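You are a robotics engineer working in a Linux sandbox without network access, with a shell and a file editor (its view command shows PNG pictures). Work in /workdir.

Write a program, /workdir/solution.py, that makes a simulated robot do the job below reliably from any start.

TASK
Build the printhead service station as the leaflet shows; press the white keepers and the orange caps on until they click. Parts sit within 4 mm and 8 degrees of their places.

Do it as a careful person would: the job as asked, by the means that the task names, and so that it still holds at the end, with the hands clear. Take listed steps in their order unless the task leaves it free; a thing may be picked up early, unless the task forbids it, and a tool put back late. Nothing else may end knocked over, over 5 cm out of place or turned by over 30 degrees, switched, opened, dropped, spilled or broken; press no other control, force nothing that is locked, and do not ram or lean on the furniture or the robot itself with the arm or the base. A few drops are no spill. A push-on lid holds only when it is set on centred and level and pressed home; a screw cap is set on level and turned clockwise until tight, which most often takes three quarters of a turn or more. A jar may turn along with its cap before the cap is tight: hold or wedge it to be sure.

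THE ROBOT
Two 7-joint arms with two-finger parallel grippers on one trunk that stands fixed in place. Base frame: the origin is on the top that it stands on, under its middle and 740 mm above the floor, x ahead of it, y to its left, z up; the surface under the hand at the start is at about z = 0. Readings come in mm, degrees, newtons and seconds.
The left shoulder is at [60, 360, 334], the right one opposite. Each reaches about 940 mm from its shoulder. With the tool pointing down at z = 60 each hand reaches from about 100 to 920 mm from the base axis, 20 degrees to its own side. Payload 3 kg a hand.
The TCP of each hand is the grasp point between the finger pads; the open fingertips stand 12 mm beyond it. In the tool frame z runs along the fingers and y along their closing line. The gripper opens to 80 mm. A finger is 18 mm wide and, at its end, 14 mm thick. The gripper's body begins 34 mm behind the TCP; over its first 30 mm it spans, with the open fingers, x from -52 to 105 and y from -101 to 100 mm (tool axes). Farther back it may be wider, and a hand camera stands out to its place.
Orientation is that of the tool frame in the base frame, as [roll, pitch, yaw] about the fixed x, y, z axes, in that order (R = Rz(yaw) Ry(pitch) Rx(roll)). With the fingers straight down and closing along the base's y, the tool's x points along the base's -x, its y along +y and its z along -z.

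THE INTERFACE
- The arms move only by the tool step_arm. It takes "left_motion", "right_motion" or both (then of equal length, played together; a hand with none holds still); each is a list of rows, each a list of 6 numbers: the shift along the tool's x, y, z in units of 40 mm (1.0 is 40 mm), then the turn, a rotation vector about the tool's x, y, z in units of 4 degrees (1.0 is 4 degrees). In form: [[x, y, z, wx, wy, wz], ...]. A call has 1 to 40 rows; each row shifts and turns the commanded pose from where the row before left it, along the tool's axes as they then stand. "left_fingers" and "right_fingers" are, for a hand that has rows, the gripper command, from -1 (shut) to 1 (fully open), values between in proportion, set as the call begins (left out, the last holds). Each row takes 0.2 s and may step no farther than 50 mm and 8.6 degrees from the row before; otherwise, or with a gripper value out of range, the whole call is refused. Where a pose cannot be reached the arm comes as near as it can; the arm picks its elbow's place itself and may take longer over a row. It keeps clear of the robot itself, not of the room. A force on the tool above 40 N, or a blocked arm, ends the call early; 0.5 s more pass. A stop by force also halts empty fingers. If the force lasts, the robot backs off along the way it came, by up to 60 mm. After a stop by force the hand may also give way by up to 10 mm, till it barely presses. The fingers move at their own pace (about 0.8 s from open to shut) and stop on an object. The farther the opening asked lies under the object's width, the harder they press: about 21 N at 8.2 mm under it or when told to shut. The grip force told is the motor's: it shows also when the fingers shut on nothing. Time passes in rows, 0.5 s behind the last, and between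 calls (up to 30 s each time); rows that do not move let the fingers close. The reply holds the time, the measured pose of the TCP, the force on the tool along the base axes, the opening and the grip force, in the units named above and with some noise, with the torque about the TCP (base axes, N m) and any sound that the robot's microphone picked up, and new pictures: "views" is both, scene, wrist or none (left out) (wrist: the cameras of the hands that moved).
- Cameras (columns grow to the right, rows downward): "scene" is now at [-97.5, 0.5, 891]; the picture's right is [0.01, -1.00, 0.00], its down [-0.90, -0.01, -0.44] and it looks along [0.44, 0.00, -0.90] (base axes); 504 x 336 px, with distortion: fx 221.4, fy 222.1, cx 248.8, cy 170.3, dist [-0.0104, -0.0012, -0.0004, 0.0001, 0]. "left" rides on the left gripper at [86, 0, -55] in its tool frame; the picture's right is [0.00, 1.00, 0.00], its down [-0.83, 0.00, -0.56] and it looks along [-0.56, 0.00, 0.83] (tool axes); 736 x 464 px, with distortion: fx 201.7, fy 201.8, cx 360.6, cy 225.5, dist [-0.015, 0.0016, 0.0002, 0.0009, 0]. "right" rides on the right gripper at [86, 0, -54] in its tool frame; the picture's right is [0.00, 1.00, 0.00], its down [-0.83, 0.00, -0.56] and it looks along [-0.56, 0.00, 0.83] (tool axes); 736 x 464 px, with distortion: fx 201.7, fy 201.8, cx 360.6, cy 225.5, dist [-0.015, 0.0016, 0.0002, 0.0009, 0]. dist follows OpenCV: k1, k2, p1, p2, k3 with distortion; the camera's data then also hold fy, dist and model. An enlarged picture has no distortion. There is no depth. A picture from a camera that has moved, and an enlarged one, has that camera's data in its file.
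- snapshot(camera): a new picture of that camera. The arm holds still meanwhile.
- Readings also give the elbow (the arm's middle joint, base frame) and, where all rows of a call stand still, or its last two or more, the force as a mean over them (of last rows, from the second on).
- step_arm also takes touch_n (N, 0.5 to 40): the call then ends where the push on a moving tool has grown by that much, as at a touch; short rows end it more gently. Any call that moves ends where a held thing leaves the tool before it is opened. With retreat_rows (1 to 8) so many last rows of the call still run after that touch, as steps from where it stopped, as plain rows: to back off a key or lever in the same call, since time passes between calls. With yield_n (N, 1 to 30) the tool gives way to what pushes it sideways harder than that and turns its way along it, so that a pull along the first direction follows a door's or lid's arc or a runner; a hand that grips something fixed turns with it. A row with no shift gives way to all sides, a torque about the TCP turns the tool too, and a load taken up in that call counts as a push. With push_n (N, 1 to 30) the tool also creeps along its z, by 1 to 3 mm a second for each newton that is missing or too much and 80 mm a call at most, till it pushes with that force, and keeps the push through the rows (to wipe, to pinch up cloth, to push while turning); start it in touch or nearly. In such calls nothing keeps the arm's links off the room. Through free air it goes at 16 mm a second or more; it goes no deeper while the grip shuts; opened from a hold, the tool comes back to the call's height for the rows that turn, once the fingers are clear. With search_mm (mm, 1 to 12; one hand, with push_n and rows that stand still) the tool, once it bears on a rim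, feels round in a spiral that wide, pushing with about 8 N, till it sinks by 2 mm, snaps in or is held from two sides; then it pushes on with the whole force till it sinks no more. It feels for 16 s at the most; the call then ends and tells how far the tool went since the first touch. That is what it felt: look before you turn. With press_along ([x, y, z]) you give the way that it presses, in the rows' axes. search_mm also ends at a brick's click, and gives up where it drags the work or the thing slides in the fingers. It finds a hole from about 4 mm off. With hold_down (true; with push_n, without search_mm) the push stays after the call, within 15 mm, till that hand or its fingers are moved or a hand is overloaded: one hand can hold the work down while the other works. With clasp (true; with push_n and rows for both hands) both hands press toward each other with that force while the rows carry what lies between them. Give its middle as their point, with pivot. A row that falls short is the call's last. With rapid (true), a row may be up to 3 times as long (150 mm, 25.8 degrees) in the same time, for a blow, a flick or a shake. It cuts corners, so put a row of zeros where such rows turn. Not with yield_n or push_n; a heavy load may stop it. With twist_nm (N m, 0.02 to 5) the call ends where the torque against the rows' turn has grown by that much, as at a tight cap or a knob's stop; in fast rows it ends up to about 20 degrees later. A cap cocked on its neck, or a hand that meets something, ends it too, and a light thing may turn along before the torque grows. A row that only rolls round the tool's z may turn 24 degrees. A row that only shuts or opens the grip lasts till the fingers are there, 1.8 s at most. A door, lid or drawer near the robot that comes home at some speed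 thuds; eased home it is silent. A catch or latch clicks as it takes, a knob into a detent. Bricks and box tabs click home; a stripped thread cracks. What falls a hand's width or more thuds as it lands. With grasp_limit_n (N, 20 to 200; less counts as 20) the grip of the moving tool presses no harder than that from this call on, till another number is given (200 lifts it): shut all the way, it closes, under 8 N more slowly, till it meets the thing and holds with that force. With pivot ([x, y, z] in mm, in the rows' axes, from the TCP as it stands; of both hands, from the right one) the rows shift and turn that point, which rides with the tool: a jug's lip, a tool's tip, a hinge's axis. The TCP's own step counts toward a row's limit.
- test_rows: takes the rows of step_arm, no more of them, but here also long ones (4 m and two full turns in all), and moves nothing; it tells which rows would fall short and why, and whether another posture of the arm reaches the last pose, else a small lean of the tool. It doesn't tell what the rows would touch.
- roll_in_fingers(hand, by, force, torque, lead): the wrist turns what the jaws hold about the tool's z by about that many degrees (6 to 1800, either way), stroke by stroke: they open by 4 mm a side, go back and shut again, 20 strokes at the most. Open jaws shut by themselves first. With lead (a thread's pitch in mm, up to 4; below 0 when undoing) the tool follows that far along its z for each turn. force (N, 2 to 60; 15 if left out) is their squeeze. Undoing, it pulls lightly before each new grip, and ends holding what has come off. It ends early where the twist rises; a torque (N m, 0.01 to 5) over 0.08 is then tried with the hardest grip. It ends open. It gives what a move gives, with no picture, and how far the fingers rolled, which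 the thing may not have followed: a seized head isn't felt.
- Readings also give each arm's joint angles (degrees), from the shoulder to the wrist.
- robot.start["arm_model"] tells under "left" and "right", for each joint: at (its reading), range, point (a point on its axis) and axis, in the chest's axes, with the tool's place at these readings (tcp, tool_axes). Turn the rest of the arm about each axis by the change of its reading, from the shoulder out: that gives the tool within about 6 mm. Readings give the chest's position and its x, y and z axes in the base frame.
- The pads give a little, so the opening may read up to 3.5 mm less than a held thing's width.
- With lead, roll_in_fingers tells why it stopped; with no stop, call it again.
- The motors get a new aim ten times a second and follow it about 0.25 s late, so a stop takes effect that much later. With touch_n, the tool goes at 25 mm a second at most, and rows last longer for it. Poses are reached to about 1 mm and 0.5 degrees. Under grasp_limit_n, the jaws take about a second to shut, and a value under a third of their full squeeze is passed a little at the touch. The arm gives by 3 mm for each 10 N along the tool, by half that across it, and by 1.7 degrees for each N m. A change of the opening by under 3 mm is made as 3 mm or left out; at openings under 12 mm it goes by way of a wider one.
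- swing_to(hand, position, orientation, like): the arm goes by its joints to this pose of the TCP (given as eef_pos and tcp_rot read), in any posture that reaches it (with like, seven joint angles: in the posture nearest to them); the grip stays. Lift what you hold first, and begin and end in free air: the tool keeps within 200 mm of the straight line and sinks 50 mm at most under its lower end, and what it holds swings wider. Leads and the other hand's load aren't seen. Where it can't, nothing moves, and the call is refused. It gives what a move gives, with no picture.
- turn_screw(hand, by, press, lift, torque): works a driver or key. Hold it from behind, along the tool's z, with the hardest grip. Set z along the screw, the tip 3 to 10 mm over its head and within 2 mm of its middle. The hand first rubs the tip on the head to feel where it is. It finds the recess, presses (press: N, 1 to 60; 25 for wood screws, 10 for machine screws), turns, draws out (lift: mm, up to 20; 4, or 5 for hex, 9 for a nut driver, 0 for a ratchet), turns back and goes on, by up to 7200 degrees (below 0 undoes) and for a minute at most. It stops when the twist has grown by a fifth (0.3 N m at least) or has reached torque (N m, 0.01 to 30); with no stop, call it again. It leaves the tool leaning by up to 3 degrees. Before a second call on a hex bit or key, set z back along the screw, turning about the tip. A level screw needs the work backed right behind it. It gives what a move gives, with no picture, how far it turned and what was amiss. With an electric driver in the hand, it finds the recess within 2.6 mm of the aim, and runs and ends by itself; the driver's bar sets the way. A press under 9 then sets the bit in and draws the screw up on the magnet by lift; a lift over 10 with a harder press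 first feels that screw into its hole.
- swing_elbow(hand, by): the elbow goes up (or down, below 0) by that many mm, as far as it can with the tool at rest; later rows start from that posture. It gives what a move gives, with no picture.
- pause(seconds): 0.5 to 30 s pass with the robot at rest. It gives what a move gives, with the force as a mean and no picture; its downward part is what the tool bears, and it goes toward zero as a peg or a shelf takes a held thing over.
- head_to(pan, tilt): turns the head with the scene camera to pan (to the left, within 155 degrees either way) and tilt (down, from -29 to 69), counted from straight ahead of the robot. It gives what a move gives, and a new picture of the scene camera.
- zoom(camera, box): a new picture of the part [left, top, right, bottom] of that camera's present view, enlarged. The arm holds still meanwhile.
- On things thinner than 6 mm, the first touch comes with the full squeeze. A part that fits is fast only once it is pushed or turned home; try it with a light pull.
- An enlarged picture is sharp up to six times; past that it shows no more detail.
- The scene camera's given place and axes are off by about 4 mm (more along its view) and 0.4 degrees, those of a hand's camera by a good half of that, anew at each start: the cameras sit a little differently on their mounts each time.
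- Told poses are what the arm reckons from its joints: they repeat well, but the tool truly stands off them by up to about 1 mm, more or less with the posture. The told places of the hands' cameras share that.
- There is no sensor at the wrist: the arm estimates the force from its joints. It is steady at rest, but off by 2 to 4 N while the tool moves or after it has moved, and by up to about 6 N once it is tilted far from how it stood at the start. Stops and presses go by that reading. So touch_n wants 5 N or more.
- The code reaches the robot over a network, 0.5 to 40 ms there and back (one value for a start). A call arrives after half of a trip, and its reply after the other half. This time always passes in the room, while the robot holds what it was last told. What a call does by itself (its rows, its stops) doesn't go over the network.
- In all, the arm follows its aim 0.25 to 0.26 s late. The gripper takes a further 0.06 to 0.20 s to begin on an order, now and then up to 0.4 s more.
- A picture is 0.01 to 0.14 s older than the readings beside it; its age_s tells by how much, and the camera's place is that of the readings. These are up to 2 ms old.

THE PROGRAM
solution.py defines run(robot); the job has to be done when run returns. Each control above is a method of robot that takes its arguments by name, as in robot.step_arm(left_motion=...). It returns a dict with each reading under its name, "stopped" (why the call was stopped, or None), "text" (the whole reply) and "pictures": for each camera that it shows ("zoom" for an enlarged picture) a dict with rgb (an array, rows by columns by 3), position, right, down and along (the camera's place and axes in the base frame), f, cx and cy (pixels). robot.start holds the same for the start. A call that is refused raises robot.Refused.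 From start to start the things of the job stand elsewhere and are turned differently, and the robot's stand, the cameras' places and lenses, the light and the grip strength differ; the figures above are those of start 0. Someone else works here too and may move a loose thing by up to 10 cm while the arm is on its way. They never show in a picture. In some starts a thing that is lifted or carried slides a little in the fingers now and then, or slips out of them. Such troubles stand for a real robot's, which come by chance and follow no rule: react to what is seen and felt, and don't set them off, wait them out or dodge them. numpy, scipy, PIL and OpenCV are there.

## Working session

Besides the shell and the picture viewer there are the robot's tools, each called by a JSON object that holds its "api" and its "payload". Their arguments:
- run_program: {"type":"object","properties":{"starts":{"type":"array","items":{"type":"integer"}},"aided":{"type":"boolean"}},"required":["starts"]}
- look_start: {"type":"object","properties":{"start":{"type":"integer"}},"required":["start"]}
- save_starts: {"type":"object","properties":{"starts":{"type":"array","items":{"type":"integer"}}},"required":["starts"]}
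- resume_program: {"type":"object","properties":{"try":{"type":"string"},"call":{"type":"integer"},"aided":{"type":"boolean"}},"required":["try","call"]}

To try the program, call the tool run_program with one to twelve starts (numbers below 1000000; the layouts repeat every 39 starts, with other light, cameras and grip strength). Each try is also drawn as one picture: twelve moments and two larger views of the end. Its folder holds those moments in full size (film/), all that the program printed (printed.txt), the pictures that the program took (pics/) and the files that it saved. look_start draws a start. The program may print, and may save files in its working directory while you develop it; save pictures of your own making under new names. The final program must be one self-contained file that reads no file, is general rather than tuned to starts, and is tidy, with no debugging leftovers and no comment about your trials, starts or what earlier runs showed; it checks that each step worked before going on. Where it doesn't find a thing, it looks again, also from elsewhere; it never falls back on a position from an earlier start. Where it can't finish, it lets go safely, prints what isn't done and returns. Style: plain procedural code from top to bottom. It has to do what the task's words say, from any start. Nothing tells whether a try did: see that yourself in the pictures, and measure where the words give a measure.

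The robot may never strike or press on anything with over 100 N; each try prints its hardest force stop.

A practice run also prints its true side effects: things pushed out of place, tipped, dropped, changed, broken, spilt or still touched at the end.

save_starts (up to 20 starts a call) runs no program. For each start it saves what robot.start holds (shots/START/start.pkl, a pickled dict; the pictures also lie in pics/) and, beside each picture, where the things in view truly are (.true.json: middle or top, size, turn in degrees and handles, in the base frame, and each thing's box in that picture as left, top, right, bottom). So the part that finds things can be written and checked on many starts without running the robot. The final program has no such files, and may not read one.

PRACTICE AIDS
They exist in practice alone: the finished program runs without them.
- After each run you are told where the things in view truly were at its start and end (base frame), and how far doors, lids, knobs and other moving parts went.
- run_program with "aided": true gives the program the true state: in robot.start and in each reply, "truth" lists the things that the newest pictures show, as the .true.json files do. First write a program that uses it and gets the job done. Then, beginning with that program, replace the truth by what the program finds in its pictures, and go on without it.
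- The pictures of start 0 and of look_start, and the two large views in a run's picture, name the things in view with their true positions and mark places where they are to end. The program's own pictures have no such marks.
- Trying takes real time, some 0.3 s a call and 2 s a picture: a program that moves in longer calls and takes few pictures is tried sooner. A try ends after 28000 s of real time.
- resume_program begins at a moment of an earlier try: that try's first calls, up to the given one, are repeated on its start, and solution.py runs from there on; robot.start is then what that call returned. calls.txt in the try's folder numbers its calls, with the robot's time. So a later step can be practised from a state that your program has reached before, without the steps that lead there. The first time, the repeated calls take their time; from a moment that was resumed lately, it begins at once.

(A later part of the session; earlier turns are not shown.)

```bash
cd /workdir; cat src/c_edges.py src/d_move.py
```

```text
# ---------------------------------------------------------------- fitting shapes to the edges in pictures

EDGE_STEP = 0.35


def project(view, points):
    seen = apply(inverse(view["eye"]), points)
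    return view["f"] * seen[..., :2] / np.maximum(seen[..., 2:], 1.0) + view["centre"]


def rays_through(view, pixels):
    flat = (np.asarray(pixels, float) - view["centre"]) / view["f"]
    return unit(np.concatenate([flat, np.ones_like(flat[..., :1])], axis=-1) @ view["eye"][:3, :3].T)


def on_level(view, pixels, height):
    rays, eye = rays_through(view, pixels), view["eye"][:3, 3]
    return eye + rays * (height - eye[2]) / np.minimum(rays[..., 2:], -1e-3)


def in_picture(view, pixels, border):
    rows, columns = view["rgb"].shape[:2]
    return ((pixels >= border) & (pixels <= np.array([columns, rows]) - 1 - border)).all(axis=-1)


def across(view, points, directions):
    along = unit(project(view, points + 0.01 * unit(directions)) - project(view, points))
    return along[:, ::-1] * [1, -1]


def sample(image, pixels):
    pixels = pixels.astype(np.float32)
    return cv2.remap(image, pixels[..., 0], pixels[..., 1], cv2.INTER_LINEAR, borderMode=cv2.BORDER_REPLICATE)


def visible_edges(view, shape, pose, others):
    """Points (in the shape's frame) on those of its edges that show past the other shapes, with their directions."""
    eye = view["eye"][:3, 3]
    ends = shape["points"][shape["edges"]]
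    facing = np.einsum("eij,ej->ei", shape["normals"], apply(inverse(pose), eye) - ends[:, 0]) > 0
    sharp = np.einsum("ej,ej->e", shape["normals"][:, 0], shape["normals"][:, 1]) < 0.9
    ends = ends[(facing[:, 0] != facing[:, 1]) | (facing[:, 0] & sharp)]
    length = np.linalg.norm(np.diff(project(view, apply(pose, ends)), axis=1)[:, 0], axis=1)
    counts = np.clip(np.ceil(length / np.clip(length.sum() / 150, 3, 9)), 1, 150).astype(int)
    directions = np.repeat(ends[:, 1] - ends[:, 0], counts, axis=0)
    part = np.concatenate([(np.arange(n) + 0.5) / n for n in counts])
    points = np.repeat(ends[:, 0], counts, axis=0) + part[:, None] * directions
    keep = in_picture(view, project(view, apply(pose, points)), 4)
    points, directions = points[keep], directions[keep]
    placed = apply(pose, points)
    pixels, normals = project(view, placed), across(view, placed, directions @ pose[:3, :3].T)
    distance = np.linalg.norm(placed - eye, axis=1)
    (one, one_normal), (two, two_normal) = (cast(shape, pose, eye, rays_through(view, pixels + side * normals))
                                            for side in (-0.3, 0.3))
    slack = 0.3 + 2 * distance / view["f"]
    folded = (np.einsum("ij,ij->i", one_normal, two_normal) < 0.9) & (np.minimum(one, two) > distance - slack)
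    stepped = (np.maximum(one, two) > distance + 2 * slack) & (np.minimum(one, two) > distance - slack - 2)
    keep = folded | stepped
    for other, other_pose in others:
        for side in (-3, 3):
            keep &= cast(other, other_pose, eye, rays_through(view, pixels + side * normals))[0] > distance - 0.5
    return points[keep], directions[keep]


def edge_candidates(view, pixels, normals, reach):
    """Offsets and clearness (0 to 1) of the picture's edges along each normal."""
    offsets = np.arange(-reach - 2.0, reach + 3.0)
    line = pixels[:, None] + offsets[None, :, None] * normals[:, None]
    tangent = (normals[:, ::-1] * [1, -1])[:, None]
    profile = sum(sample(view["tone"], line + k * tangent) for k in (-2, 0, 2)) / 3
    slope = np.linalg.norm(profile[:, 2:] - profile[:, :-2], axis=2)
    before, middle, after = slope[:, :-2], slope[:, 1:-1], slope[:, 2:]
    bend = np.minimum(before - 2 * middle + after, -1e-6)
    clear = np.where((middle > before) & (middle >= after), middle ** 3 / (middle ** 3 + EDGE_STEP ** 3), 0.0)
    return offsets[2:-2] + np.clip(0.5 * (before - after) / bend, -1, 1), clear * np.sqrt(np.minimum(middle / (4 * EDGE_STEP), 1))


def edge_terms(views, edges_in, pose, spread):
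    """For the model's edge points: how a step of the pose moves them, and the picture's edges near them."""
    found = []
    for view in views:
        points, directions = edges_in(view, pose)
        if len(points):
            pixels, normals = project(view, apply(pose, points)), across(view, apply(pose, points), directions @ pose[:3, :3].T)
            slopes = [((project(view, apply(nudged(pose, step), points)) - pixels) * normals).sum(axis=1) / 0.01
                      for step in 0.01 * np.eye(6)]
            found.append((view, pixels, normals, np.transpose(slopes)))
    if not found:
        return None
    slopes = np.concatenate([entry[3] for entry in found])
    reach = int(np.clip(2.5 * np.linalg.norm(slopes * spread, axis=1).max(), 6, 90))
    offsets, clear = zip(*(edge_candidates(*entry[:3], reach) for entry in found))
    return slopes, np.concatenate(offsets), np.concatenate(clear)


def search_step(slopes, clear, spread):
    """The step, of many tried within the spread, that brings the most model points onto edges."""
    reach = clear.shape[1] // 2
    blur = max(1.2, reach / 14)
    kernel = np.exp(-0.5 * (np.subtract.outer(np.arange(2 * reach + 1), np.arange(2 * reach + 1)) / blur) ** 2)
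    chosen = np.arange(0, len(slopes), len(slopes) // 300 + 1)
    support = np.pad((clear[chosen, :, None] * kernel).max(axis=1), ((0, 0), (1, 1)))
    steps = RANDOM.normal(0, 1, (5000, 6))
    columns = np.clip(np.rint(steps * spread @ slopes[chosen].T).astype(int) + reach + 1, 0, 2 * reach + 2)
    scores = support[np.arange(len(chosen)), columns].mean(axis=1) - 0.002 * (steps ** 2).sum(axis=1)
    return steps[np.argmax(scores)] * spread, blur


def fit_edges(views, edges_in, start, spread):
    """The pose near the start whose edges best match the pictures, and the share of its edges that were found."""
    pose, spread, share = start, np.array(spread, float), 0.0
    for stage in range(3):
        terms = edge_terms(views, edges_in, pose, spread * (stage == 0))
        if terms is None:
            return start, 0.0
        slopes, offsets, clear = terms
        step, blur = search_step(slopes, clear, spread) if stage == 0 else (np.zeros(6), 1.2)
        for width in (1.5 * blur, blur, blur, 1.5, 1.0):
            weights = clear * np.exp(-0.5 * ((offsets - (slopes @ step)[:, None]) / width) ** 2)
            support = weights.sum(axis=1)
            targets = (weights * offsets).sum(axis=1) / np.maximum(support, 1e-9)
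            trust = support / (support + 0.15)
            weighted = slopes.T * trust / (3 * width) ** 2
            step = np.linalg.solve(weighted @ slopes + np.diag(spread ** -2.0),
                                   weighted @ targets - step_between(start, pose) / spread ** 2)
            share = trust.mean()
        pose = nudged(pose, step)
    return pose, share


def fit_shape(view, shape, start, spread, others):
    return fit_edges([view], lambda seen, pose: visible_edges(seen, shape, pose, others), start, spread)


# ---------------------------------------------------------------- moving and looking


def call(world, method, **arguments):
    reply = getattr(world["robot"], method)(**arguments)
    world["now"].update(reply)
    world["clicks"] += "snap" in reply["text"]
    return reply


def rows_between(start, goal, stride):
    step = step_between(start, goal)
    count = int(np.ceil(max(np.linalg.norm(step[:3]) / stride, np.linalg.norm(step[3:]) / 6, 1)))
    return [np.r_[step[:3] @ axes / 40 / count, step[3:] @ axes / 4 / count].tolist()
            for axes in (nudged(start, step * k / count)[:3, :3] for k in range(count))]


def in_reach(world, hand, goal):
    rows = rows_between(world["aim"][hand], goal, 25)[:40]
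    return "fall short" not in world["robot"].test_rows(**{hand + "_motion": rows})["text"]


def glide(world, hand, goal, stride=25.0, **options):
    """Moves the tool straight to the goal; tells whether it got there."""
    rows = rows_between(world["aim"][hand], goal, stride)
    for first in range(0, len(rows), 40):
        if call(world, "step_arm", **{hand + "_motion": rows[first:first + 40]}, **options)["stopped"]:
            break
    arrived = not world["now"]["stopped"] and near(tool_of(world, hand), goal, 4, 2)
    world["aim"][hand] = goal if arrived else tool_of(world, hand)
    return arrived


def set_fingers(world, hand, opening, **options):
    command = float(np.clip(opening / 40 - 1, -1, 1))
    call(world, "step_arm", **{hand + "_motion": [[0.0] * 6] * 3, hand + "_fingers": command}, **options)


def open_wide(world, hand):
    if world["now"][hand + "_width"] < 75:
        set_fingers(world, hand, 80)


def stands_as(world, hand, posture):
    """Whether the arm's links are about where the posture has them."""
    now, wanted = ball_centres(world["arms"][hand], np.array([posture_of(world, hand), posture]))
    return np.linalg.norm(now - wanted, axis=1).max() < 50


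def swing(world, hand, goal):
    """Brings the arm to the posture by a clear way; tells whether it got there."""
    arm, barred = world["arms"][hand], []
    for _ in range(6):
        route = plan_swings(world, hand, goal, barred) if sum((swung[7:] == goal).all() for swung in barred) < 3 else None
        if route is None:
            break
        for posture in route:
            tool = tool_in(arm, posture)
            angles = Rotation.from_matrix(tool[:3, :3]).as_euler("xyz", degrees=True)
            try:
                call(world, "swing_to", hand=hand, position=tool[:3, 3].tolist(), orientation=angles.tolist(), like=posture.tolist())
            except world["robot"].Refused:
                barred.append(np.r_[posture_of(world, hand), posture])
                break
            if world["now"]["stopped"]:
                world["aim"][hand] = tool_of(world, hand)
                return False
            world["aim"][hand] = tool
            world["trail"][hand].append(posture)
            if not stands_as(world, hand, posture):
                break
        else:
            return True
    world["unreached"][hand].append(goal)
    return False


def swing_to_pose(world, hand, tool):
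    choices = stances(world, hand, tool, 80, obstacles(world))
    posture = best_stance(choices, posture_of(world, hand))[1]
    return posture is not None and swing(world, hand, posture)


def parking_posture(arm, hand):
    postures = postures_for(arm, shift(430, 520 * side_of(hand), 330) @ pointing_down(180 + 20 * side_of(hand)))
    return postures[np.argmin(np.abs(postures[:, [0, 2, 4]]).sum(axis=1))]


def is_parked(world, hand):
    return stands_as(world, hand, world["other posture"][other_hand(hand)])


def park(world, hand):
    """Puts the arm aside, where it leaves the bench to the other one."""
    return is_parked(world, hand) or swing(world, hand, world["other posture"][other_hand(hand)])


def enlarge(world, hand, box):
    picture = call(world, "zoom", camera=hand, box=[float(edge) for edge in box])["pictures"]["zoom"]
    tool = frame([picture["right"], picture["down"], picture["along"]], picture["position"]) @ inverse(MOUNT)
    tool[:3, 3] = (tool[:3, 3] + world["now"][hand + "_eef_pos"]) / 2
    return dict(rgb=picture["rgb"], tone=cv2.GaussianBlur(np.sqrt(picture["rgb"].astype(np.float32) + 4), (0, 0), 0.9),
                hand=hand, tool=tool, eye=tool @ world["mount"][hand], f=picture["f"],
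                centre=np.array([picture["cx"], picture["cy"]]), opening=world["now"][hand + "_width"],
                postures={each: posture_of(world, each) for each in HANDS})


def look(world, hand, points, margin):
    """An enlarged picture from the hand's camera that holds the points, with a margin in mm round them."""
    lens = world["robot"].start["pictures"][hand]
    whole = np.array(lens["rgb"].shape[1::-1], float)
    camera = dict(eye=tool_of(world, hand) @ world["mount"][hand], f=lens["f"], centre=np.array([lens["cx"], lens["cy"]]))
    pixels = project(camera, (np.reshape(points, (-1, 1, 3)) + margin * np.r_[np.eye(3), -np.eye(3)]).reshape(-1, 3))
    half = whole / 2 * np.clip((np.ptp(pixels, axis=0) / whole).max(), 1 / 6, 0.7)
    middle = np.clip((pixels.min(axis=0) + pixels.max(axis=0)) / 2, half, whole - half)
    return enlarge(world, hand, np.r_[middle - half, middle + half])


def finger_edges(view, pose):
    """Points on the fingers' sharp edges, in the frame of the camera as it should sit."""
    lines = np.concatenate([(FINGER_LINES + [0, view["opening"] / 2, 0]) * [1, side, 1] for side in (-1, 1)])
    lines = apply(inverse(MOUNT), lines)
    points = np.concatenate([np.linspace(first, second, 16)[1:-1] for first, second in lines])
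    keep = in_picture(view, project(view, apply(pose, points)), 5)
    return points[keep], np.repeat(lines[:, 1] - lines[:, 0], 14, axis=0)[keep]


def calibrate_camera(world, hand):
    """Finds how the camera sits on its mount from where it sees the open fingers; tells whether they were found."""
    views = [dict(look(world, hand, apply(tool_of(world, hand), [0, side * 48, -3]), 19), eye=MOUNT) for side in (-1, 1)]
    pose, share = fit_edges(views, finger_edges, MOUNT, [2.5, 2.5, 2.5, 0.25, 0.25, 0.25])
    world["mount"][hand] = MOUNT @ inverse(pose) @ MOUNT
    note('calibrated', step_between(MOUNT, world['mount'][hand]), share)
    return share > 0.7


def make_world(robot):
    arms = {hand: read_arm(robot.start, hand) for hand in HANDS}
    world = dict(robot=robot, now=dict(robot.start), arms=arms, things=[], held=None, mount=dict.fromkeys(HANDS, MOUNT),
                 room=leaflet_blocks(shift(445), 700), bench=(-700, 700), mishaps=0, clicks=0, dismissed=[], stale=True)
    world["bench tint"], world["trail"], world["unreached"] = {}, {hand: [] for hand in HANDS}, {hand: [] for hand in HANDS}
    world["aim"] = {hand: tool_of(world, hand) for hand in HANDS}
    world["other posture"] = {other_hand(hand): parking_posture(arms[hand], hand) for hand in HANDS}
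    return world


def leaflet_blocks(foot, width):
    """The leaning leaflet, from the middle of its lower edge, and the wall behind it."""
    return foot @ np.array([spin(y=35) @ block(0, 60, -width / 2, width / 2, 0, 330), block(195, 300, -1500, 1500, 0, 1500)])
```

```bash
cd /workdir; cat src/e_find.py
```

```text
# ---------------------------------------------------------------- telling things from the bench by colour

TINTS = np.float32([[1, -0.5, 1 / 3], [-1, -0.5, 1 / 3], [0, 1, 1 / 3]])
BENCH = [(x, y, 0) for x in (130, 440) for y in (-430, 560)]


def disc(radius):
    return cv2.getStructuringElement(cv2.MORPH_ELLIPSE, (2 * round(radius) + 1,) * 2)


def widened(mask, radius):
    return cv2.dilate(mask.astype(np.uint8), disc(radius)) > 0


def patched(mask, per_mm):
    """The mask with narrow gaps closed and small holes filled."""
    closed = cv2.morphologyEx(mask.astype(np.uint8), cv2.MORPH_CLOSE, disc(1.2 * per_mm))
    _, holes, stats, _ = cv2.connectedComponentsWithStats(1 - closed, connectivity=4)
    return (closed > 0) | (stats[:, cv2.CC_STAT_AREA] < 600 * per_mm ** 2)[holes]


def outline(view, solids):
    """The pixels that the convex solids cover."""
    mask = np.zeros(view["rgb"].shape[:2], np.uint8)
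    for corners in apply(inverse(view["eye"]), solids):
        ahead, behind = corners[corners[:, 2] > 10], corners[corners[:, 2] <= 10, None]
        if len(ahead):
            cuts = ahead + (behind - ahead) * (ahead[:, 2:] - 10) / (ahead[:, 2:] - behind[..., 2:])
            corners = np.r_[ahead, cuts.reshape(-1, 3)]
            pixels = view["f"] * corners[:, :2] / corners[:, 2:] + view["centre"]
            cv2.fillConvexPoly(mask, cv2.convexHull(np.rint(8 * pixels).astype(np.int32)), 1, shift=3)
    return mask > 0


def robot_outline(world, view):
    mask = outline(view, apply(np.concatenate([STAND, view["tool"] @ hand_blocks(view["opening"])[:7]]), CUBE))
    directions = unit(np.array([way for way in itertools.product((-1, 0, 1), repeat=3) if any(way)], float))
    for hand, arm in world["arms"].items():
        centres = ball_centres(arm, view["postures"][hand])
        ahead = (apply(inverse(view["eye"]), centres)[:, 2] > arm["radius"]) & ((arm["link"] < 5) | (hand != view["hand"]))
        mask |= outline(view, centres[ahead, None] + (arm["radius"][ahead, None, None] + 8) * directions)
    return widened(mask, 3)


def sort_colours(world, view):
    """Adds to the view which pixels show the bench and which show each of the things' colours."""
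    tints = np.log(cv2.GaussianBlur(view["rgb"].astype(np.float32), (0, 0), 1.0) + 10) @ TINTS
    seen, known, per_mm = ~robot_outline(world, view), world["bench tint"], view["f"] / view["eye"][2, 3]
    if view["hand"] not in known:
        known[view["hand"]] = np.median(tints[seen & outline(view, [BENCH])], axis=0)
    bench = known[view["hand"]]
    alike = seen & (np.linalg.norm((tints - bench)[..., :2], axis=2) < 0.1) & (tints[..., 2] > bench[2] - 0.8)
    for thing in station_of(world):
        alike &= ~outline(view, hull_of(thing["kind"], thing["pose"]))
    if alike.mean() > 0.03:
        bench = np.median(tints[alike], axis=0)
    redness, blueness, brightness = np.moveaxis(tints - bench, 2, 0)
    weight, lit = (sum(part * cv2.blur(np.float32(image), (round(mm * per_mm),) * 2) for mm, part in ((60, 1), (130, 0.05)))
                   for image in (alike, alike * brightness))
    brightness = brightness - lit / (weight + 0.001)
    colours = dict(orange=redness > 0.28, blue=blueness > 0.7, green=(redness < -0.3) & (blueness < 0.45))
    coloured = colours["orange"] | colours["blue"] | colours["green"]
    neutral = (blueness > 0.11) & ~coloured
    colours["grey"] = neutral & ~widened(coloured, 2)
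    colours["pale"] = colours["grey"] & (brightness > -0.1)
    colours["any"] = coloured | neutral
    view.update(seen=seen, per_mm=per_mm, neutral=neutral, redness=redness, brightness=brightness,
                colours={colour: patched(mask, per_mm) for colour, mask in colours.items()})
    return view


# ---------------------------------------------------------------- recognising things by their outlines

PATCH = 96


def station_of(world):
    return [thing for thing in world["things"] if thing["seat"] is not None]


def loose_of(world, kind):
    return [thing for thing in world["things"] if thing["seat"] is None and thing["kind"] == kind]


def place_station(world, pose):
    for thing in station_of(world):
        thing["pose"] = pose @ thing["seat"]


def join_station(world):
    """Makes the kind of thing that the chassis and the parts in it are together."""
    pieces = [(KINDS[thing["kind"]], thing["seat"]) for thing in station_of(world)] or [(KINDS["chassis"], shift())]
    solids = [apply(seat, solid) for kind, seat in pieces for solid in kind["shape"]["solids"]]
    KINDS["station"] = make_kind("any", KINDS["chassis"]["size"], solids, blocks=[seat @ piece for kind, seat in pieces for piece in kind["blocks"]])


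def hull_of(kind, pose):
    return apply(pose, KINDS[kind]["shape"]["points"])[None] if KINDS[kind]["round"] else apply(pose @ KINDS[kind]["blocks"], CUBE)


def cover(view, kind, pose):
    """The pixels that such a thing covers, and those of them that must show its colour: a pale thing's sides take on the bench's."""
    hull = hull_of(kind, pose)
    whole = outline(view, hull)
    return whole, outline(view, np.maximum(hull, [-np.inf, -np.inf, hull[..., 2].max() - 3])) if KINDS[kind]["colour"] == "pale" else whole


def evidence(world, view, kind):
    """The pixels that speak for a loose thing of the kind, and those that speak against it."""
    colour = KINDS[kind]["colour"]
    mask = view["colours"][colour] & view["seen"]
    against = view["seen"] & ~(view["colours"][colour] | view["neutral"])
    leaflet = outline(view, apply(world["room"][:1], CUBE))
    if leaflet.any():
        thick = cv2.morphologyEx(np.uint8(mask & ~leaflet), cv2.MORPH_OPEN, disc(3 * view["per_mm"])) > 0
        mask = mask & (thick | ~widened(leaflet, 6 * view["per_mm"]))
    for thing in station_of(world) if kind != "station" else ():
        own = KINDS[thing["kind"]]["colour"]
        if own == colour or {own, colour} <= {"pale", "grey", "black"}:
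            covered = widened(outline(view, hull_of(thing["kind"], thing["pose"])), 2.5 * view["per_mm"])
            if own == "black":
                tips = widened(outline(view, apply(thing["pose"] @ POST_TIPS, CUBE)), 2.5 * view["per_mm"])
                covered = tips | covered & ~view["colours"]["pale"]
            mask = mask & ~covered
    return mask, against


def cut_out(view, spot, kind, image):
    """A small view of the image round the spot, about twice as wide as a thing of the kind."""
    centre = project(view, spot)
    scale = PATCH / 2.2 * apply(inverse(view["eye"]), spot)[2] / view["f"] / np.linalg.norm(KINDS[kind]["size"])
    small = cv2.warpAffine(cv2.GaussianBlur(np.float32(image), (0, 0), max(0.3 / scale, 0.3)),
                           np.c_[scale * np.eye(2), PATCH / 2 - scale * centre], (PATCH, PATCH))
    return dict(rgb=small, eye=view["eye"], f=view["f"] * scale, centre=(view["centre"] - centre) * scale + PATCH / 2)


def match_outlines(view, blob, against, kind, level):
    """For each way that the kind can rest: how well its outline covers the blob and spares what is against it, and the pose."""
    spot = on_level(view, np.argwhere(blob).mean(axis=0)[::-1], level + KINDS[kind]["size"].min() / 2)
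    patch, contra = cut_out(view, spot, kind, blob), cut_out(view, spot, kind, against)["rgb"]
    pro, area = patch["rgb"], blob.sum() * (patch["f"] / view["f"]) ** 2
    matches = []
    for rest in [spin(), spin(z=180)] if kind == "station" else RESTS[:4 if KINDS[kind]["round"] else 6]:
        best = -np.inf, None
        for heading in [0] if KINDS[kind]["round"] and abs(rest[2, 2]) > 0.9 else np.arange(0, 180, 7.5):
            pose = resting(kind, spin(z=heading) @ rest, *spot[:2], level)
            shown, lit = cover(patch, kind, pose)
            left, top, width, height = cv2.boundingRect(shown.astype(np.uint8))
            gains, losses = (cv2.matchTemplate(weights, np.float32(mask[top:top + height, left:left + width]), cv2.TM_CCORR)
                             for weights, mask in ((pro, shown), (contra, lit)))
            _, gain, _, corner = cv2.minMaxLoc(gains - losses)
            score = gain / max(area, 0.6 * lit.sum())
            if score > best[0]:
                middle = middle_of(dict(kind=kind, pose=pose))
                best = score, shift(*on_level(patch, project(patch, middle) + corner - [left, top], middle[2]) - middle) @ pose
        matches.append(best)
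    return matches


def levels_under(world, view, pixel, kind):
    """The heights on which a thing that shows at the pixel may rest: the bench, or parts of the station."""
    if kind == "station" or not world["mishaps"]:
        return [0.0]
    size, levels = KINDS[kind]["size"], set()
    for piece in [block(-900, 900, -900, 900, -1, 0), *(world["things"][0]["pose"] @ KINDS["station"]["blocks"])]:
        top = apply(piece, [0, 0, 1])[2]
        spot = on_level(view, pixel, top + size.min() / 2) - [0, 0, size.min() / 2]
        if np.linalg.norm(piece[:3, :2]) > 5 and point_gaps(spot, piece[None]) < size.min() / 2:
            levels.add(round(top))
    under = on_level(view, pixel, size.min() / 2) * [1, 1, 0]
    if point_gaps(under, blocks_of(world["things"][0])) < 0.1:
        levels.discard(0)
    return sorted(levels)


def sightings(world, view, kind, mask, against):
    """Blobs in the view that may be things of the kind, each with the poses that match it."""
    count, blobs, stats, centres = cv2.connectedComponentsWithStats(mask.astype(np.uint8))
    size, eye, found = np.sort(KINDS[kind]["size"]), view["eye"][:3, 3], []
    for k in range(1, count):
        spot, ray = on_level(view, centres[k], 8), rays_through(view, centres[k])
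        area = stats[k, cv2.CC_STAT_AREA] * (np.linalg.norm(spot - eye) / view["f"]) ** 2 * (ray @ view["eye"][:3, 2]) ** 3
        on_bench = world["bench"][0] < spot[1] < world["bench"][1] and spot[0] > -60 and point_gaps(spot, world["room"][:2]) > 2
        if not on_bench or not 0.3 * size[0] * size[1] < area < 2.6 * size[1] * size[2]:
            continue
        blob, levels = blobs == k, levels_under(world, view, centres[k], kind)
        rim = widened(blob, 7) & ~widened(blob, 3) & view["seen"]
        if any(levels) or (rim & view["colours"]["any"]).sum() < 0.6 * rim.sum():
            matches = sorted((match for level in levels for match in match_outlines(view, blob, against, kind, level)), key=lambda match: -match[0])
            if matches and matches[0][0] > 0.4:
                cut = (widened(blob, 3) & ~view["seen"]).any() or blob.sum() > blob[2:-2, 2:-2].sum()
                found.append(dict(kind=kind, pose=matches[0][1], score=matches[0][0] - 0.4 * cut, view=view,
                                  poses=[pose for score, pose in matches[:10] if score > matches[0][0] - 0.2]))
    return found


def agreement(view, kind, pose, mask, against):
    """How far the view's colours bear such a thing out (1 at best), with the share of the thing that shows."""
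    inside, lit = cover(view, kind, pose)
    shown = lit & view["seen"]
    if shown.sum() < 20:
        return 0.0, 0.0
    spilt = mask & widened(inside, 5 * view["per_mm"]) & ~inside
    score = (shown.sum() - 0.3 * (shown & ~mask).sum() - 1.2 * (shown & against).sum() - spilt.sum()) / shown.sum()
    if KINDS[kind]["colour"] in ("pale", "grey"):
        dim, bright = np.percentile(view["brightness"][shown], (35, 70))
        score += 0.5 * np.clip((dim - 0.28 if KINDS[kind]["colour"] == "pale" else 0.33 - bright) / 0.3, -1, 0.3)
    return score, (shown.sum() / lit.sum() * in_picture(view, project(view, hull_of(kind, pose)), 0).mean()) ** 3


def hollow_end(view, kind, pose):
    """1 where the view shows that the part's hollow end lies as the pose has it, -1 where it is the other way round, else 0."""
    for height, side in ((KINDS[kind]["size"][2], 1), (0, -1)) if kind in ("cap", "keeper") else ():
        way = view["eye"][:3, 3] - apply(pose, [0, 0, height])
        spots = ([(x, y, height) for x in np.arange(-4, 4.1, 0.5) for y in (-6, 0, 6)] if kind == "cap"
                 else discs((0.7, height), (2, height), (5.3, height)))
        pixels = project(view, apply(pose, spots))
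        if (side * pose[:3, 2] @ unit(way) - 0.32) * view["f"] / np.linalg.norm(way) > 0.45 and in_picture(view, pixels, 2).all():
            if kind == "cap":
                return side if np.percentile(sample(view["redness"], pixels[None]), 4) < 0.2 else -side
            middle, inner, rim = sample(view["brightness"], pixels.reshape(3, -1, 2))
            return -side if np.percentile([middle, inner], 25) < np.median(rim) - 0.3 else side
    return 0


def hand_shape(opening):
    return make_shape(apply(hand_blocks(opening)[:7], CUBE))


def blockers(view, things):
    """What may hide parts of a thing in the view: the hand and those of the things that are near."""
    near_by = [thing for thing in things if in_picture(view, project(view, apply(blocks_of(thing), CUBE)), -200).any()]
    return [(hand_shape(view["opening"]), view["tool"]), *((KINDS[thing["kind"]]["shape"], thing["pose"]) for thing in near_by)]


def same_rest(kind, first, second, mm):
    """Whether two poses of a part are nearly the same, but for turns that leave it looking alike."""
    apart = np.linalg.norm(middle_of(dict(kind=kind, pose=first)) - middle_of(dict(kind=kind, pose=second)))
    along = first[:3, 0] @ second[:3, 0]
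    return apart < mm and first[:3, 2] @ second[:3, 2] > 0.96 and (KINDS[kind]["round"] or (along if kind == "station" else abs(along)) > 0.96)


def is_upright(thing):
    return thing["pose"][2, 2] > 0.9


def is_perched(thing):
    """Whether a loose part lies on something other than the bench."""
    return lowest(blocks_of(thing)) > 2 or np.abs(thing["pose"][2, :3]).max() < 0.998


def slanted(views, proofs, kind, start):
    """The pose near the start, at any slant, whose outlines best cover the kind's colour in all the views."""
    middle = middle_of(dict(kind=kind, pose=start))
    weights = [1.2 * mask - 0.2 * view["seen"] - 0.6 * against for view, (mask, against) in zip(views, proofs)]
    patches = [cut_out(view, middle, kind, image) for view, image in zip(views, weights)]
    best, centred = (-np.inf, start), shift(z=KINDS[kind]["size"][2] / 2)
    for size in np.r_[0, np.geomspace(1, 0.12, 500)]:
        step = size * RANDOM.normal(0, [4, 4, 4, 20, 20, 20]) * (RANDOM.random(6) < 0.5)
        pose = nudged(best[1] @ centred, step) @ inverse(centred)
        gain = sum(patch["rgb"][outline(patch, hull_of(kind, pose))].sum() for patch in patches)
        best = max(best, (gain, pose), key=lambda option: option[0])
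    return best[1]


def refined(views, others, kind, start):
    """The pose near the start that fits the views' edges best, and the share of them that was found."""
    perched = is_perched(dict(kind=kind, pose=start))
    spread = np.array([2, 2, 2, 5, 5, 5] if perched else [3, 3, 0.1, 0.03, 0.03, 5], float)
    if KINDS[kind]["round"] and abs(start[2, 2]) > 0.9:
        spread[5] = 0.03
    pose, share = fit_edges(views, lambda view, pose: visible_edges(view, KINDS[kind]["shape"], pose, others[id(view)]), start, spread)
    if KINDS[kind]["round"] and abs(pose[2, 2]) < 0.99:
        pose = pose @ spin(z=heading_of(pose[2]))
    return (pose if perched else settled(kind, pose)), share


def likelihood(world, views, proofs, kind, pose, known):
    """How well the views' colours bear the pose out, with a little extra for a likely rest and for a known pose."""
    scores, weights = np.transpose([agreement(view, kind, pose, *proof) for view, proof in zip(views, proofs)])
    likely = kind != "cap" and pose[2, 2] > (-0.7 if world["mishaps"] else 0.9)
    wrong_way = sum(hollow_end(view, kind, pose) for view in views) < 0
    return scores @ weights / (weights.sum() + 0.15) - 0.3 * wrong_way + 0.11 * likely + 0.12 * any(same_rest(kind, pose, old, 8) for old in known)


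def recognise(world, views, kind, known):
    """The things of the kind that the views show, the likeliest first; poses like the known ones are preferred."""
    proofs, found, size = [evidence(world, view, kind) for view in views], [], KINDS[kind]["size"].max()
    others = {id(view): blockers(view, station_of(world) if kind != "station" else []) for view in views}
    blobs = [blob for view, proof in zip(views, proofs) for blob in sightings(world, view, kind, *proof)]
    for blob in sorted(blobs, key=lambda blob: -blob["score"]):
        if any(np.linalg.norm(middle_of(blob) - middle_of(thing)) < 0.5 * size for thing in found):
            continue
        starts, options = blob["poses"] + [old for old in known if np.linalg.norm(old[:3, 3] - blob["pose"][:3, 3]) < size], []
        close = blob["view"]["per_mm"] > 2.5
        if close and len(views) > 1 and point_gaps(middle_of(blob) * [1, 1, 0], blocks_of(world["things"][0])) < size / 2:
            starts += [slanted(views, proofs, kind, start) for start in starts]
        for start in starts:
            pose, share = refined(views if close else [blob["view"]], others, kind, start)
            score = likelihood(world, views, proofs, kind, pose, known) + 0.6 * share + 0.6 * close * (share - 0.65)
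            options.append(dict(kind=kind, pose=pose, share=share, score=score))
        found.append(max(options, key=lambda thing: thing["score"]))
        note("  seen", kind, middle_of(found[-1]), found[-1]["pose"][2, :3], round(found[-1]["score"], 2), round(found[-1]["share"], 2), "|", [(round(float(o["score"]), 2), round(float(o["share"]), 2)) for o in sorted(options, key=lambda o: -o["score"])[1:6]])
    return sorted(found, key=lambda thing: -thing["score"])


# ---------------------------------------------------------------- surveying the bench

# Rounds of viewpoints, as (x, distance to the hand's own side, heading, tilt).
VIEWPOINTS = [[(350, 400, 180, 19), (350, 120, 180, 19)],
              [(420, 540, 180, 14), (420, 250, 180, 14), (400, -10, 180, 14)],
              [(300, 230, 90, 20), (300, 230, 270, 20)]]
# How far (mm) round its supposed place a part is looked for: one whose way round is in doubt, and one that has gone astray.
CLOSE_LOOK, WIDE_LOOK = 30, 110
LEAFLET_WIDTH = 420
GRID_X, GRID_Y = np.arange(200, 620, 4), np.arange(-800, 800, 4)
GRID = np.stack(np.broadcast_arrays(GRID_X[:, None], GRID_Y, 0), axis=-1)


def map_bench(views):
    """For a grid over the bench: the cells that some view shows, that some view shows bare, and that some view shows pale."""
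    shown, bare, pale = np.zeros((3, len(GRID_X), len(GRID_Y)), bool)
    for view in views:
        pixels = project(view, GRID)
        seen, taken, light = (sample(np.uint8(mask), pixels) > 0 for mask in (view["seen"], view["colours"]["any"], view["colours"]["pale"]))
        seen &= in_picture(view, pixels, 1)
        shown, bare, pale = shown | seen, bare | seen & ~taken, pale | seen & light
    return shown, bare, pale


def large_patches(world, shown, covered):
    """The cells at the back of the bench that lie under things of some size."""
    at_back = (GRID[..., 0] > 420) & (GRID_Y > world["bench"][0] + 50) & (GRID_Y < world["bench"][1] - 50)
    return cv2.morphologyEx(np.uint8(covered), cv2.MORPH_OPEN, np.ones((11, 15), np.uint8)) & shown & at_back


def find_leaflet(world, shown, bare, pale):
    """Finds the bench's ends and the lower edge of the leaflet."""
    world["bench"] = GRID_Y[bare[GRID_X < 440].mean(axis=0) > 0.3][[0, -1]] + [-20, 20]
    large = large_patches(world, shown, ~bare)
    front = large.argmax(axis=0)
    sheet = large.any(axis=0) & pale[np.minimum(front + 2, len(GRID_X) - 1), np.arange(len(GRID_Y))]
    sheet &= np.abs(GRID_X[front] - np.median(GRID_X[front[sheet]] if sheet.any() else 0)) < 25
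    sheet = max(np.split(np.flatnonzero(sheet), np.flatnonzero(np.diff(GRID_Y[sheet]) > 100) + 1), key=len)
    if len(sheet) > 60:
        slope, foot = theilslopes(GRID_X[front[sheet]] - 2, GRID_Y[sheet], method="joint")[:2]
        middle, width = GRID_Y[sheet[[0, -1]]].mean(), LEAFLET_WIDTH + abs(LEAFLET_WIDTH - np.ptp(GRID_Y[sheet])) + 4
        world["room"] = leaflet_blocks(shift(foot + slope * middle, middle) @ spin(z=-np.degrees(slope)), width)


def find_bystanders(world, shown, bare):
    """Adds to the room whatever else of some size stands at the back."""
    known = np.concatenate([STAND, *(blocks_of(thing) for thing in world["things"])])
    beside_leaflet = np.abs(apply(inverse(world["room"][0]), GRID)[..., 1]) > 1.15
    large = large_patches(world, shown, ~bare & beside_leaflet & (point_gaps(GRID, known) > 10))
    others = [block(GRID_X[top] - 4, GRID_X[top] + 120, GRID_Y[left] - 10, GRID_Y[left + across_it - 1] + 10, 0, 60)
              for left, top, across_it, _, area in cv2.connectedComponentsWithStats(large)[2][1:] if area > 40]
    world["room"] = np.array([*world["room"][:2], *others])


def steps_left(world):
    return [(kind, seat) for kind, seat in STEPS if not any(thing["seat"] is seat for thing in world["things"])]


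def take_stock(world, views):
    """Renews where the station and the loose parts are; tells whether all were found."""
    before = world["things"]
    join_station(world)
    stations = recognise(world, views, "station", [thing["pose"] for thing in before[:1]])
    if not stations or stations[0]["score"] < 1.05:
        return False
    world["things"] = station_of(world) or [dict(kind="chassis", seat=shift())]
    place_station(world, stations[0]["pose"])
    wanted = [kind for kind, _ in steps_left(world)]
    candidates = [found for kind in dict.fromkeys(wanted)
                  for found in recognise(world, views, kind, [old["pose"] for old in before if old["kind"] == kind]) if found["score"] > 0.85 - 0.15 * is_perched(found)]
    for found in candidates:
        dismissed = sum(np.linalg.norm(middle_of(found) - place) < 10 for place in world["dismissed"])
        found["score"] -= 0.3 * is_perched(found) + 0.3 * dismissed
    for found in sorted(candidates, key=lambda found: -found["score"]):
        kind, pose = found["kind"], found["pose"]
        if kind in wanted and all(point_gaps(middle_of(found), blocks_of(thing)) > 3 for thing in world["things"] if thing["seat"] is None):
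            plain = is_upright(found) and not is_perched(found) and kind != "cap"
            thing = next((old for old in before if old["kind"] == kind and old["seat"] is None and same_rest(kind, pose, old["pose"], 8)),
                         dict(kind=kind, seat=None, failed=[], doubt=0 if plain else CLOSE_LOOK))
            world["things"].append(dict(thing, pose=pose, doubt=min(thing["doubt"], CLOSE_LOOK)))
            wanted.remove(kind)
    return not wanted


def survey(world):
    """Looks over the whole bench, from ever more places until everything is found; tells whether it was."""
    views = []
    for viewpoints in VIEWPOINTS:
        for hand in sorted(HANDS, key=lambda hand: is_parked(world, hand)):
            for x, y, heading, tilt in viewpoints if park(world, other_hand(hand)) else ():
                if swing_to_pose(world, hand, shift(x, y * side_of(hand), 400) @ pointing_down(heading, tilt)):
                    open_wide(world, hand)
                    views += [sort_colours(world, enlarge(world, hand, [218, top, 518, top + 189])) for top in (5, 120)]
        if views:
            shown, bare, pale = map_bench(views)
            find_leaflet(world, shown, bare, pale)
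            complete = take_stock(world, views)
            find_bystanders(world, shown, bare)
            if complete:
                return True
    return False
```

```bash
cd /workdir; cat src/f_plan.py
```

```text
# ---------------------------------------------------------------- choosing grasps and places

HOVER = 65
TILTS = (0, 8, -8, 16, -16, 24, -24, 34, -32, 42)
# Grasps with the pads' corners, for parts close to an obstacle: (tilt, mm towards the camera, mm up).
CRAMPED = [(-32, 6, 0), (42, -6, 0), (52, 0, 3), (52, -6, 3), (52, -9, 3), (52, -12, 3)]
APPROACH_PLAY, RELEASE_PLAY = 10.0, 4.0


def grasps(thing):
    """Ways to take the part where it rests, as (cost, tool pose, width)."""
    kind, pose = KINDS[thing["kind"]], thing["pose"]
    heights = apply(pose, kind["shape"]["points"])[:, 2]
    hold = apply(pose, [0, 0, kind["hold"] if is_upright(thing) else 0.62 * kind["size"][2]])
    if not is_upright(thing):
        hold[2] = max(middle_of(thing)[2], heights.max() - 8)
    if kind["round"] and abs(pose[2, 2]) > 0.99:
        closings = [(heading, 0) for heading in np.arange(0, 360, 22.5)]
    else:
        closings = [(heading_of(pose[:, k]) + side, k) for k in range(3) for side in (-90, 90)
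                    if abs(pose[2, k]) < 0.5 and kind["size"][k] < 70]
    leans = [*itertools.product(TILTS, (0, -5, 5), (0, 3))] if is_perched(thing) else [(tilt, 0, 0) for tilt in TILTS] + CRAMPED
    for (heading, k), (tilt, aside, up) in itertools.product(closings, leans):
        centre = hold + (middle_of(thing) - hold) @ pose[:3, k] * pose[:3, k]
        tool = shift(*centre) @ pointing_down(heading, tilt) @ shift(aside, 0, -6)
        tool[2, 3] += max(heights.min() + 1, hold[2] - 6) + up - lowest(tool @ FINGER[0])
        if block_gaps(tool @ np.array(PALM), blocks_of(thing)).min() > 1:
            yield 1.2 * abs(tilt) + 20 * (k == 2) + 6 * abs(aside) + 10 * up + round(10 * abs(pose[2, k])) * 10, tool, kind["size"][k]


def gripped(thing, tool):
    """The part's pose in the tool's frame once the fingers have squared and centred it."""
    kind = KINDS[thing["kind"]]
    grip = inverse(tool) @ thing["pose"] @ shift(z=kind["size"][2] / 2)
    k = np.argmax(np.abs(grip[1, :3]))
    closing = grip[:3, :3] @ (grip[1, :3] * ([1, 1, 0] if kind["round"] and k < 2 else np.eye(3)[k]))
    return nudged(grip, np.r_[0, -grip[1, 3], 0, turn_onto(closing, [0, 1, 0])]) @ shift(z=-kind["size"][2] / 2)


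def set_downs(kind, grip):
    """For a part held so: the quarter turns that it would still lack once set down, with the tool's tilt for that."""
    for axis, sign in itertools.product(range(3), (1, -1)):
        up = sign * grip[:3, axis]
        exact = np.degrees(np.arctan2(up[0], -up[2]))
        tilt = np.clip(exact, min(TILTS), max(TILTS))
        if abs(up[1]) < 0.2 and abs(exact - tilt) < 19 and (axis == 2 or not KINDS[kind]["round"] or axis == np.argmin(np.abs(grip[1, :2]))):
            yield (1 - sign if axis == 2 else 1), tilt


def free_spots(world, hand, without=None):
    """A few places on the bench, far from other things, easy for the hand to reach and not far from the chassis."""
    spots = np.array([(x, y, 8) for x in range(200, 481, 20) for y in range(-440, 441, 20)], float)
    room = point_gaps(spots, obstacles(world, without))
    shoulder = np.linalg.norm(spots[:, :2] - world["arms"][hand]["point"][1, :2], axis=1)
    costs = (np.maximum(100 - room, 0) + 0.4 * np.maximum(np.abs(shoulder - 470) - 60, 0)
             + 0.1 * np.linalg.norm(spots - world["things"][0]["pose"][:3, 3], axis=1))
    chosen = []
    for k in np.argsort(costs):
        if room[k] > 45 and all(np.linalg.norm(spots[k] - spot) > 90 for spot in chosen):
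            chosen.append(spots[k])
    return [spot[:2] for spot in chosen[:4]]


def settled(kind, pose):
    """Where a part comes to rest that is let go on the bench nearly level."""
    k = np.argmax(np.abs(pose[2, :3]))
    turn = spin(*turn_onto(pose[:3, k] * np.sign(pose[2, k]), [0, 0, 1])) @ shift(*-pose[:3, 3]) @ pose
    return resting(kind, turn, *middle_of(dict(kind=kind, pose=pose))[:2])


def along_fingers(tool):
    """The way back along the fingers, for each mm of height."""
    return tool[:3, 2] / tool[2, 2]


def priced(world, hand, tool, way, opening, blocks, start):
    """The cost and the posture of hovering that way back from the tool pose."""
    key = hand, opening, (np.r_[tool.ravel(), way].round(2) + 0.0).tobytes()
    if key not in world["stances"]:
        world["stances"][key] = stances(world, hand, tool, opening, blocks, HOVER * way)
    return best_stance(world["stances"][key], start)


def plan_seating(world, thing, seat, hold, start):
    """The best way to bring a part that is held so into its seat."""
    blocks, best = obstacles(world, thing), None
    for turn in np.arange(0, 360, 22.5) if KINDS[thing["kind"]]["round"] else (0, 180):
        goal = seat @ spin(z=turn)
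        tool = world["things"][0]["pose"] @ goal @ inverse(hold["grip"])
        cost, posture = priced(world, hold["hand"], tool, UP, hold["width"] + RELEASE_PLAY, blocks, start)
        if posture is not None and (best is None or cost < best["cost"]):
            best = dict(cost=cost, tool=tool, posture=posture, goal=goal)
    return best


def plan_set_down(world, thing, seat, hold, start, turns_left):
    """A way to put a part that is held so on the bench, so many turns from upright, where the next move can take it."""
    blocks, kind, grip = obstacles(world, thing), thing["kind"], hold["grip"]
    turns = [pointing_down(heading, tilt) for left, tilt in set_downs(kind, grip) if left == turns_left for heading in range(0, 360, 30)]
    for spot in free_spots(world, hold["hand"], thing):
        options = []
        for turn in turns:
            tool = resting(kind, turn @ grip, *spot) @ inverse(grip)
            tool[2, 3] += np.clip(0.8 - lowest(tool @ hand_blocks(hold["width"])), 0, 2.5)
            cost, posture = priced(world, hold["hand"], tool, along_fingers(tool), hold["width"] + APPROACH_PLAY, blocks, start)
            if posture is not None and block_gaps(tool @ grip @ KINDS[kind]["blocks"], blocks).min() > 20:
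                options.append(dict(cost=cost, tool=tool, way=along_fingers(tool), posture=posture))
        for option in sorted(options, key=lambda option: option["cost"])[:4]:
            later = dict(thing, pose=settled(kind, option["tool"] @ grip), failed=[])
            future = dict(world, things=[later if other is thing else other for other in world["things"]], held=None)
            if seat is None or plan_move(future, later, seat, turns_left - 1):
                return option
    return None


def plan_release(world, thing, seat, hold, start, turns_left):
    """The release of a held part: in its seat for turns_left below zero, or else on the bench."""
    if turns_left < 0:
        release = plan_seating(world, thing, seat, hold, start)
    else:
        release = plan_set_down(world, thing, seat, hold, start, turns_left)
    return release and {**release, "turns left": turns_left}


def plan_move(world, thing, seat, turns_left):
    """The best grasp and release that take the part to its seat, or to a rest with so many turns to go."""
    if turns_left < 0 and thing["pose"][2, 2] < 0.9:
        return None
    blocks, best = obstacles(world, thing), None
    for extra, group in itertools.groupby(sorted(grasps(thing), key=lambda grasp: grasp[0]), key=lambda grasp: grasp[0]):
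        picks = []
        if best and extra + 35 > best[0]:
            break
        for (_, tool, width), hand in itertools.product(group, HANDS):
            hold = dict(hand=hand, width=width, grip=gripped(thing, tool), tool=tool, way=UP if is_perched(thing) else along_fingers(tool))
            tried = any(hand == other and near(tool, failed, 15, 6) for other, failed in thing["failed"])
            if not tried and (turns_left < 0 or turns_left in dict(set_downs(thing["kind"], hold["grip"]))):
                cost, hold["posture"] = priced(world, hand, tool, hold["way"], width + APPROACH_PLAY, blocks, posture_of(world, hand))
                if hold["posture"] is not None:
                    picks.append((cost + extra + 8 * (not is_parked(world, other_hand(hand))), hold))
        for cost, hold in sorted(picks, key=lambda pick: pick[0])[:None if turns_left < 0 else 2]:
            if best and cost + (15 if turns_left < 0 else 35) > best[0]:
                break
            release = plan_release(world, thing, seat, hold, hold["posture"], turns_left)
            if release and (best is None or cost + release["cost"] < best[0]):
                best = cost + release["cost"], hold, release
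    return best and best[1:]


def plan_transfer(world, thing, seat):
    world["stances"] = {}
    return next(filter(None, (plan_move(world, thing, seat, turns_left) for turns_left in range(-(seat is not None), 3))), None)


def plan_push(world, thing, seat):
    """A way to slide a part with the fingers' side, from where it cannot be taken to where it can."""
    blocks, middle, options = obstacles(world, thing), middle_of(thing), []
    corners, room = corners_of(thing) - middle, min(block_gaps(blocks_of(thing), blocks).min(), 8) - 1
    first = heading_of(thing["pose"][:, np.argmin(np.abs(thing["pose"][2, :3]))])
    for heading, far in itertools.product(first + np.arange(0, 360, 45 if KINDS[thing["kind"]]["round"] else 90), (15, 25, 50)):
        way, aside = spin(z=heading)[:3, :2].T
        if any(block_gaps(shift(*part * way) @ blocks_of(thing), blocks).min() < room for part in range(5, far + 10, 10)):
            continue
        opening = np.clip(np.ptp(corners @ aside) - 40, 0, 30)
        for hand, side, tilt in itertools.product(HANDS, (0, 180), (0, 16, -16, 30, -30)):
            tool = pointing_down(heading + side, tilt)
            tool[2, 3] = 1.5 - lowest(tool @ FINGER[0])
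            finger = apply(tool, [(x, 0, z) for x in (-9, 9) for z in (12, 12 - np.ptp(corners[:, 2]))])
            tool[:2, 3] = (middle + ((corners @ way).min() - (finger @ way).max() - 5) * way)[:2]
            end = shift(*(far + 5) * way) @ tool
            cost, posture = priced(world, hand, tool, UP, opening, blocks, posture_of(world, hand))
            if posture is not None:
                cost += abs(tilt) - 0.5 * min(point_gaps(middle + far * way, blocks), 150) + priced(world, hand, end, UP, opening, blocks, posture)[0]
                options.append(dict(cost=cost, hand=hand, posture=posture, opening=opening, tool=tool, end=end, way=far * way))
    tried = []
    for option in sorted(options, key=lambda option: option["cost"]):
        later = dict(thing, pose=shift(*option["way"]) @ thing["pose"], failed=[])
        future = dict(world, things=[later if other is thing else other for other in world["things"]])
        if np.isfinite(option["cost"]) and list(option["way"]) not in tried and plan_transfer(future, later, seat):
            return option
        tried.append(list(option["way"]))
    return None
```

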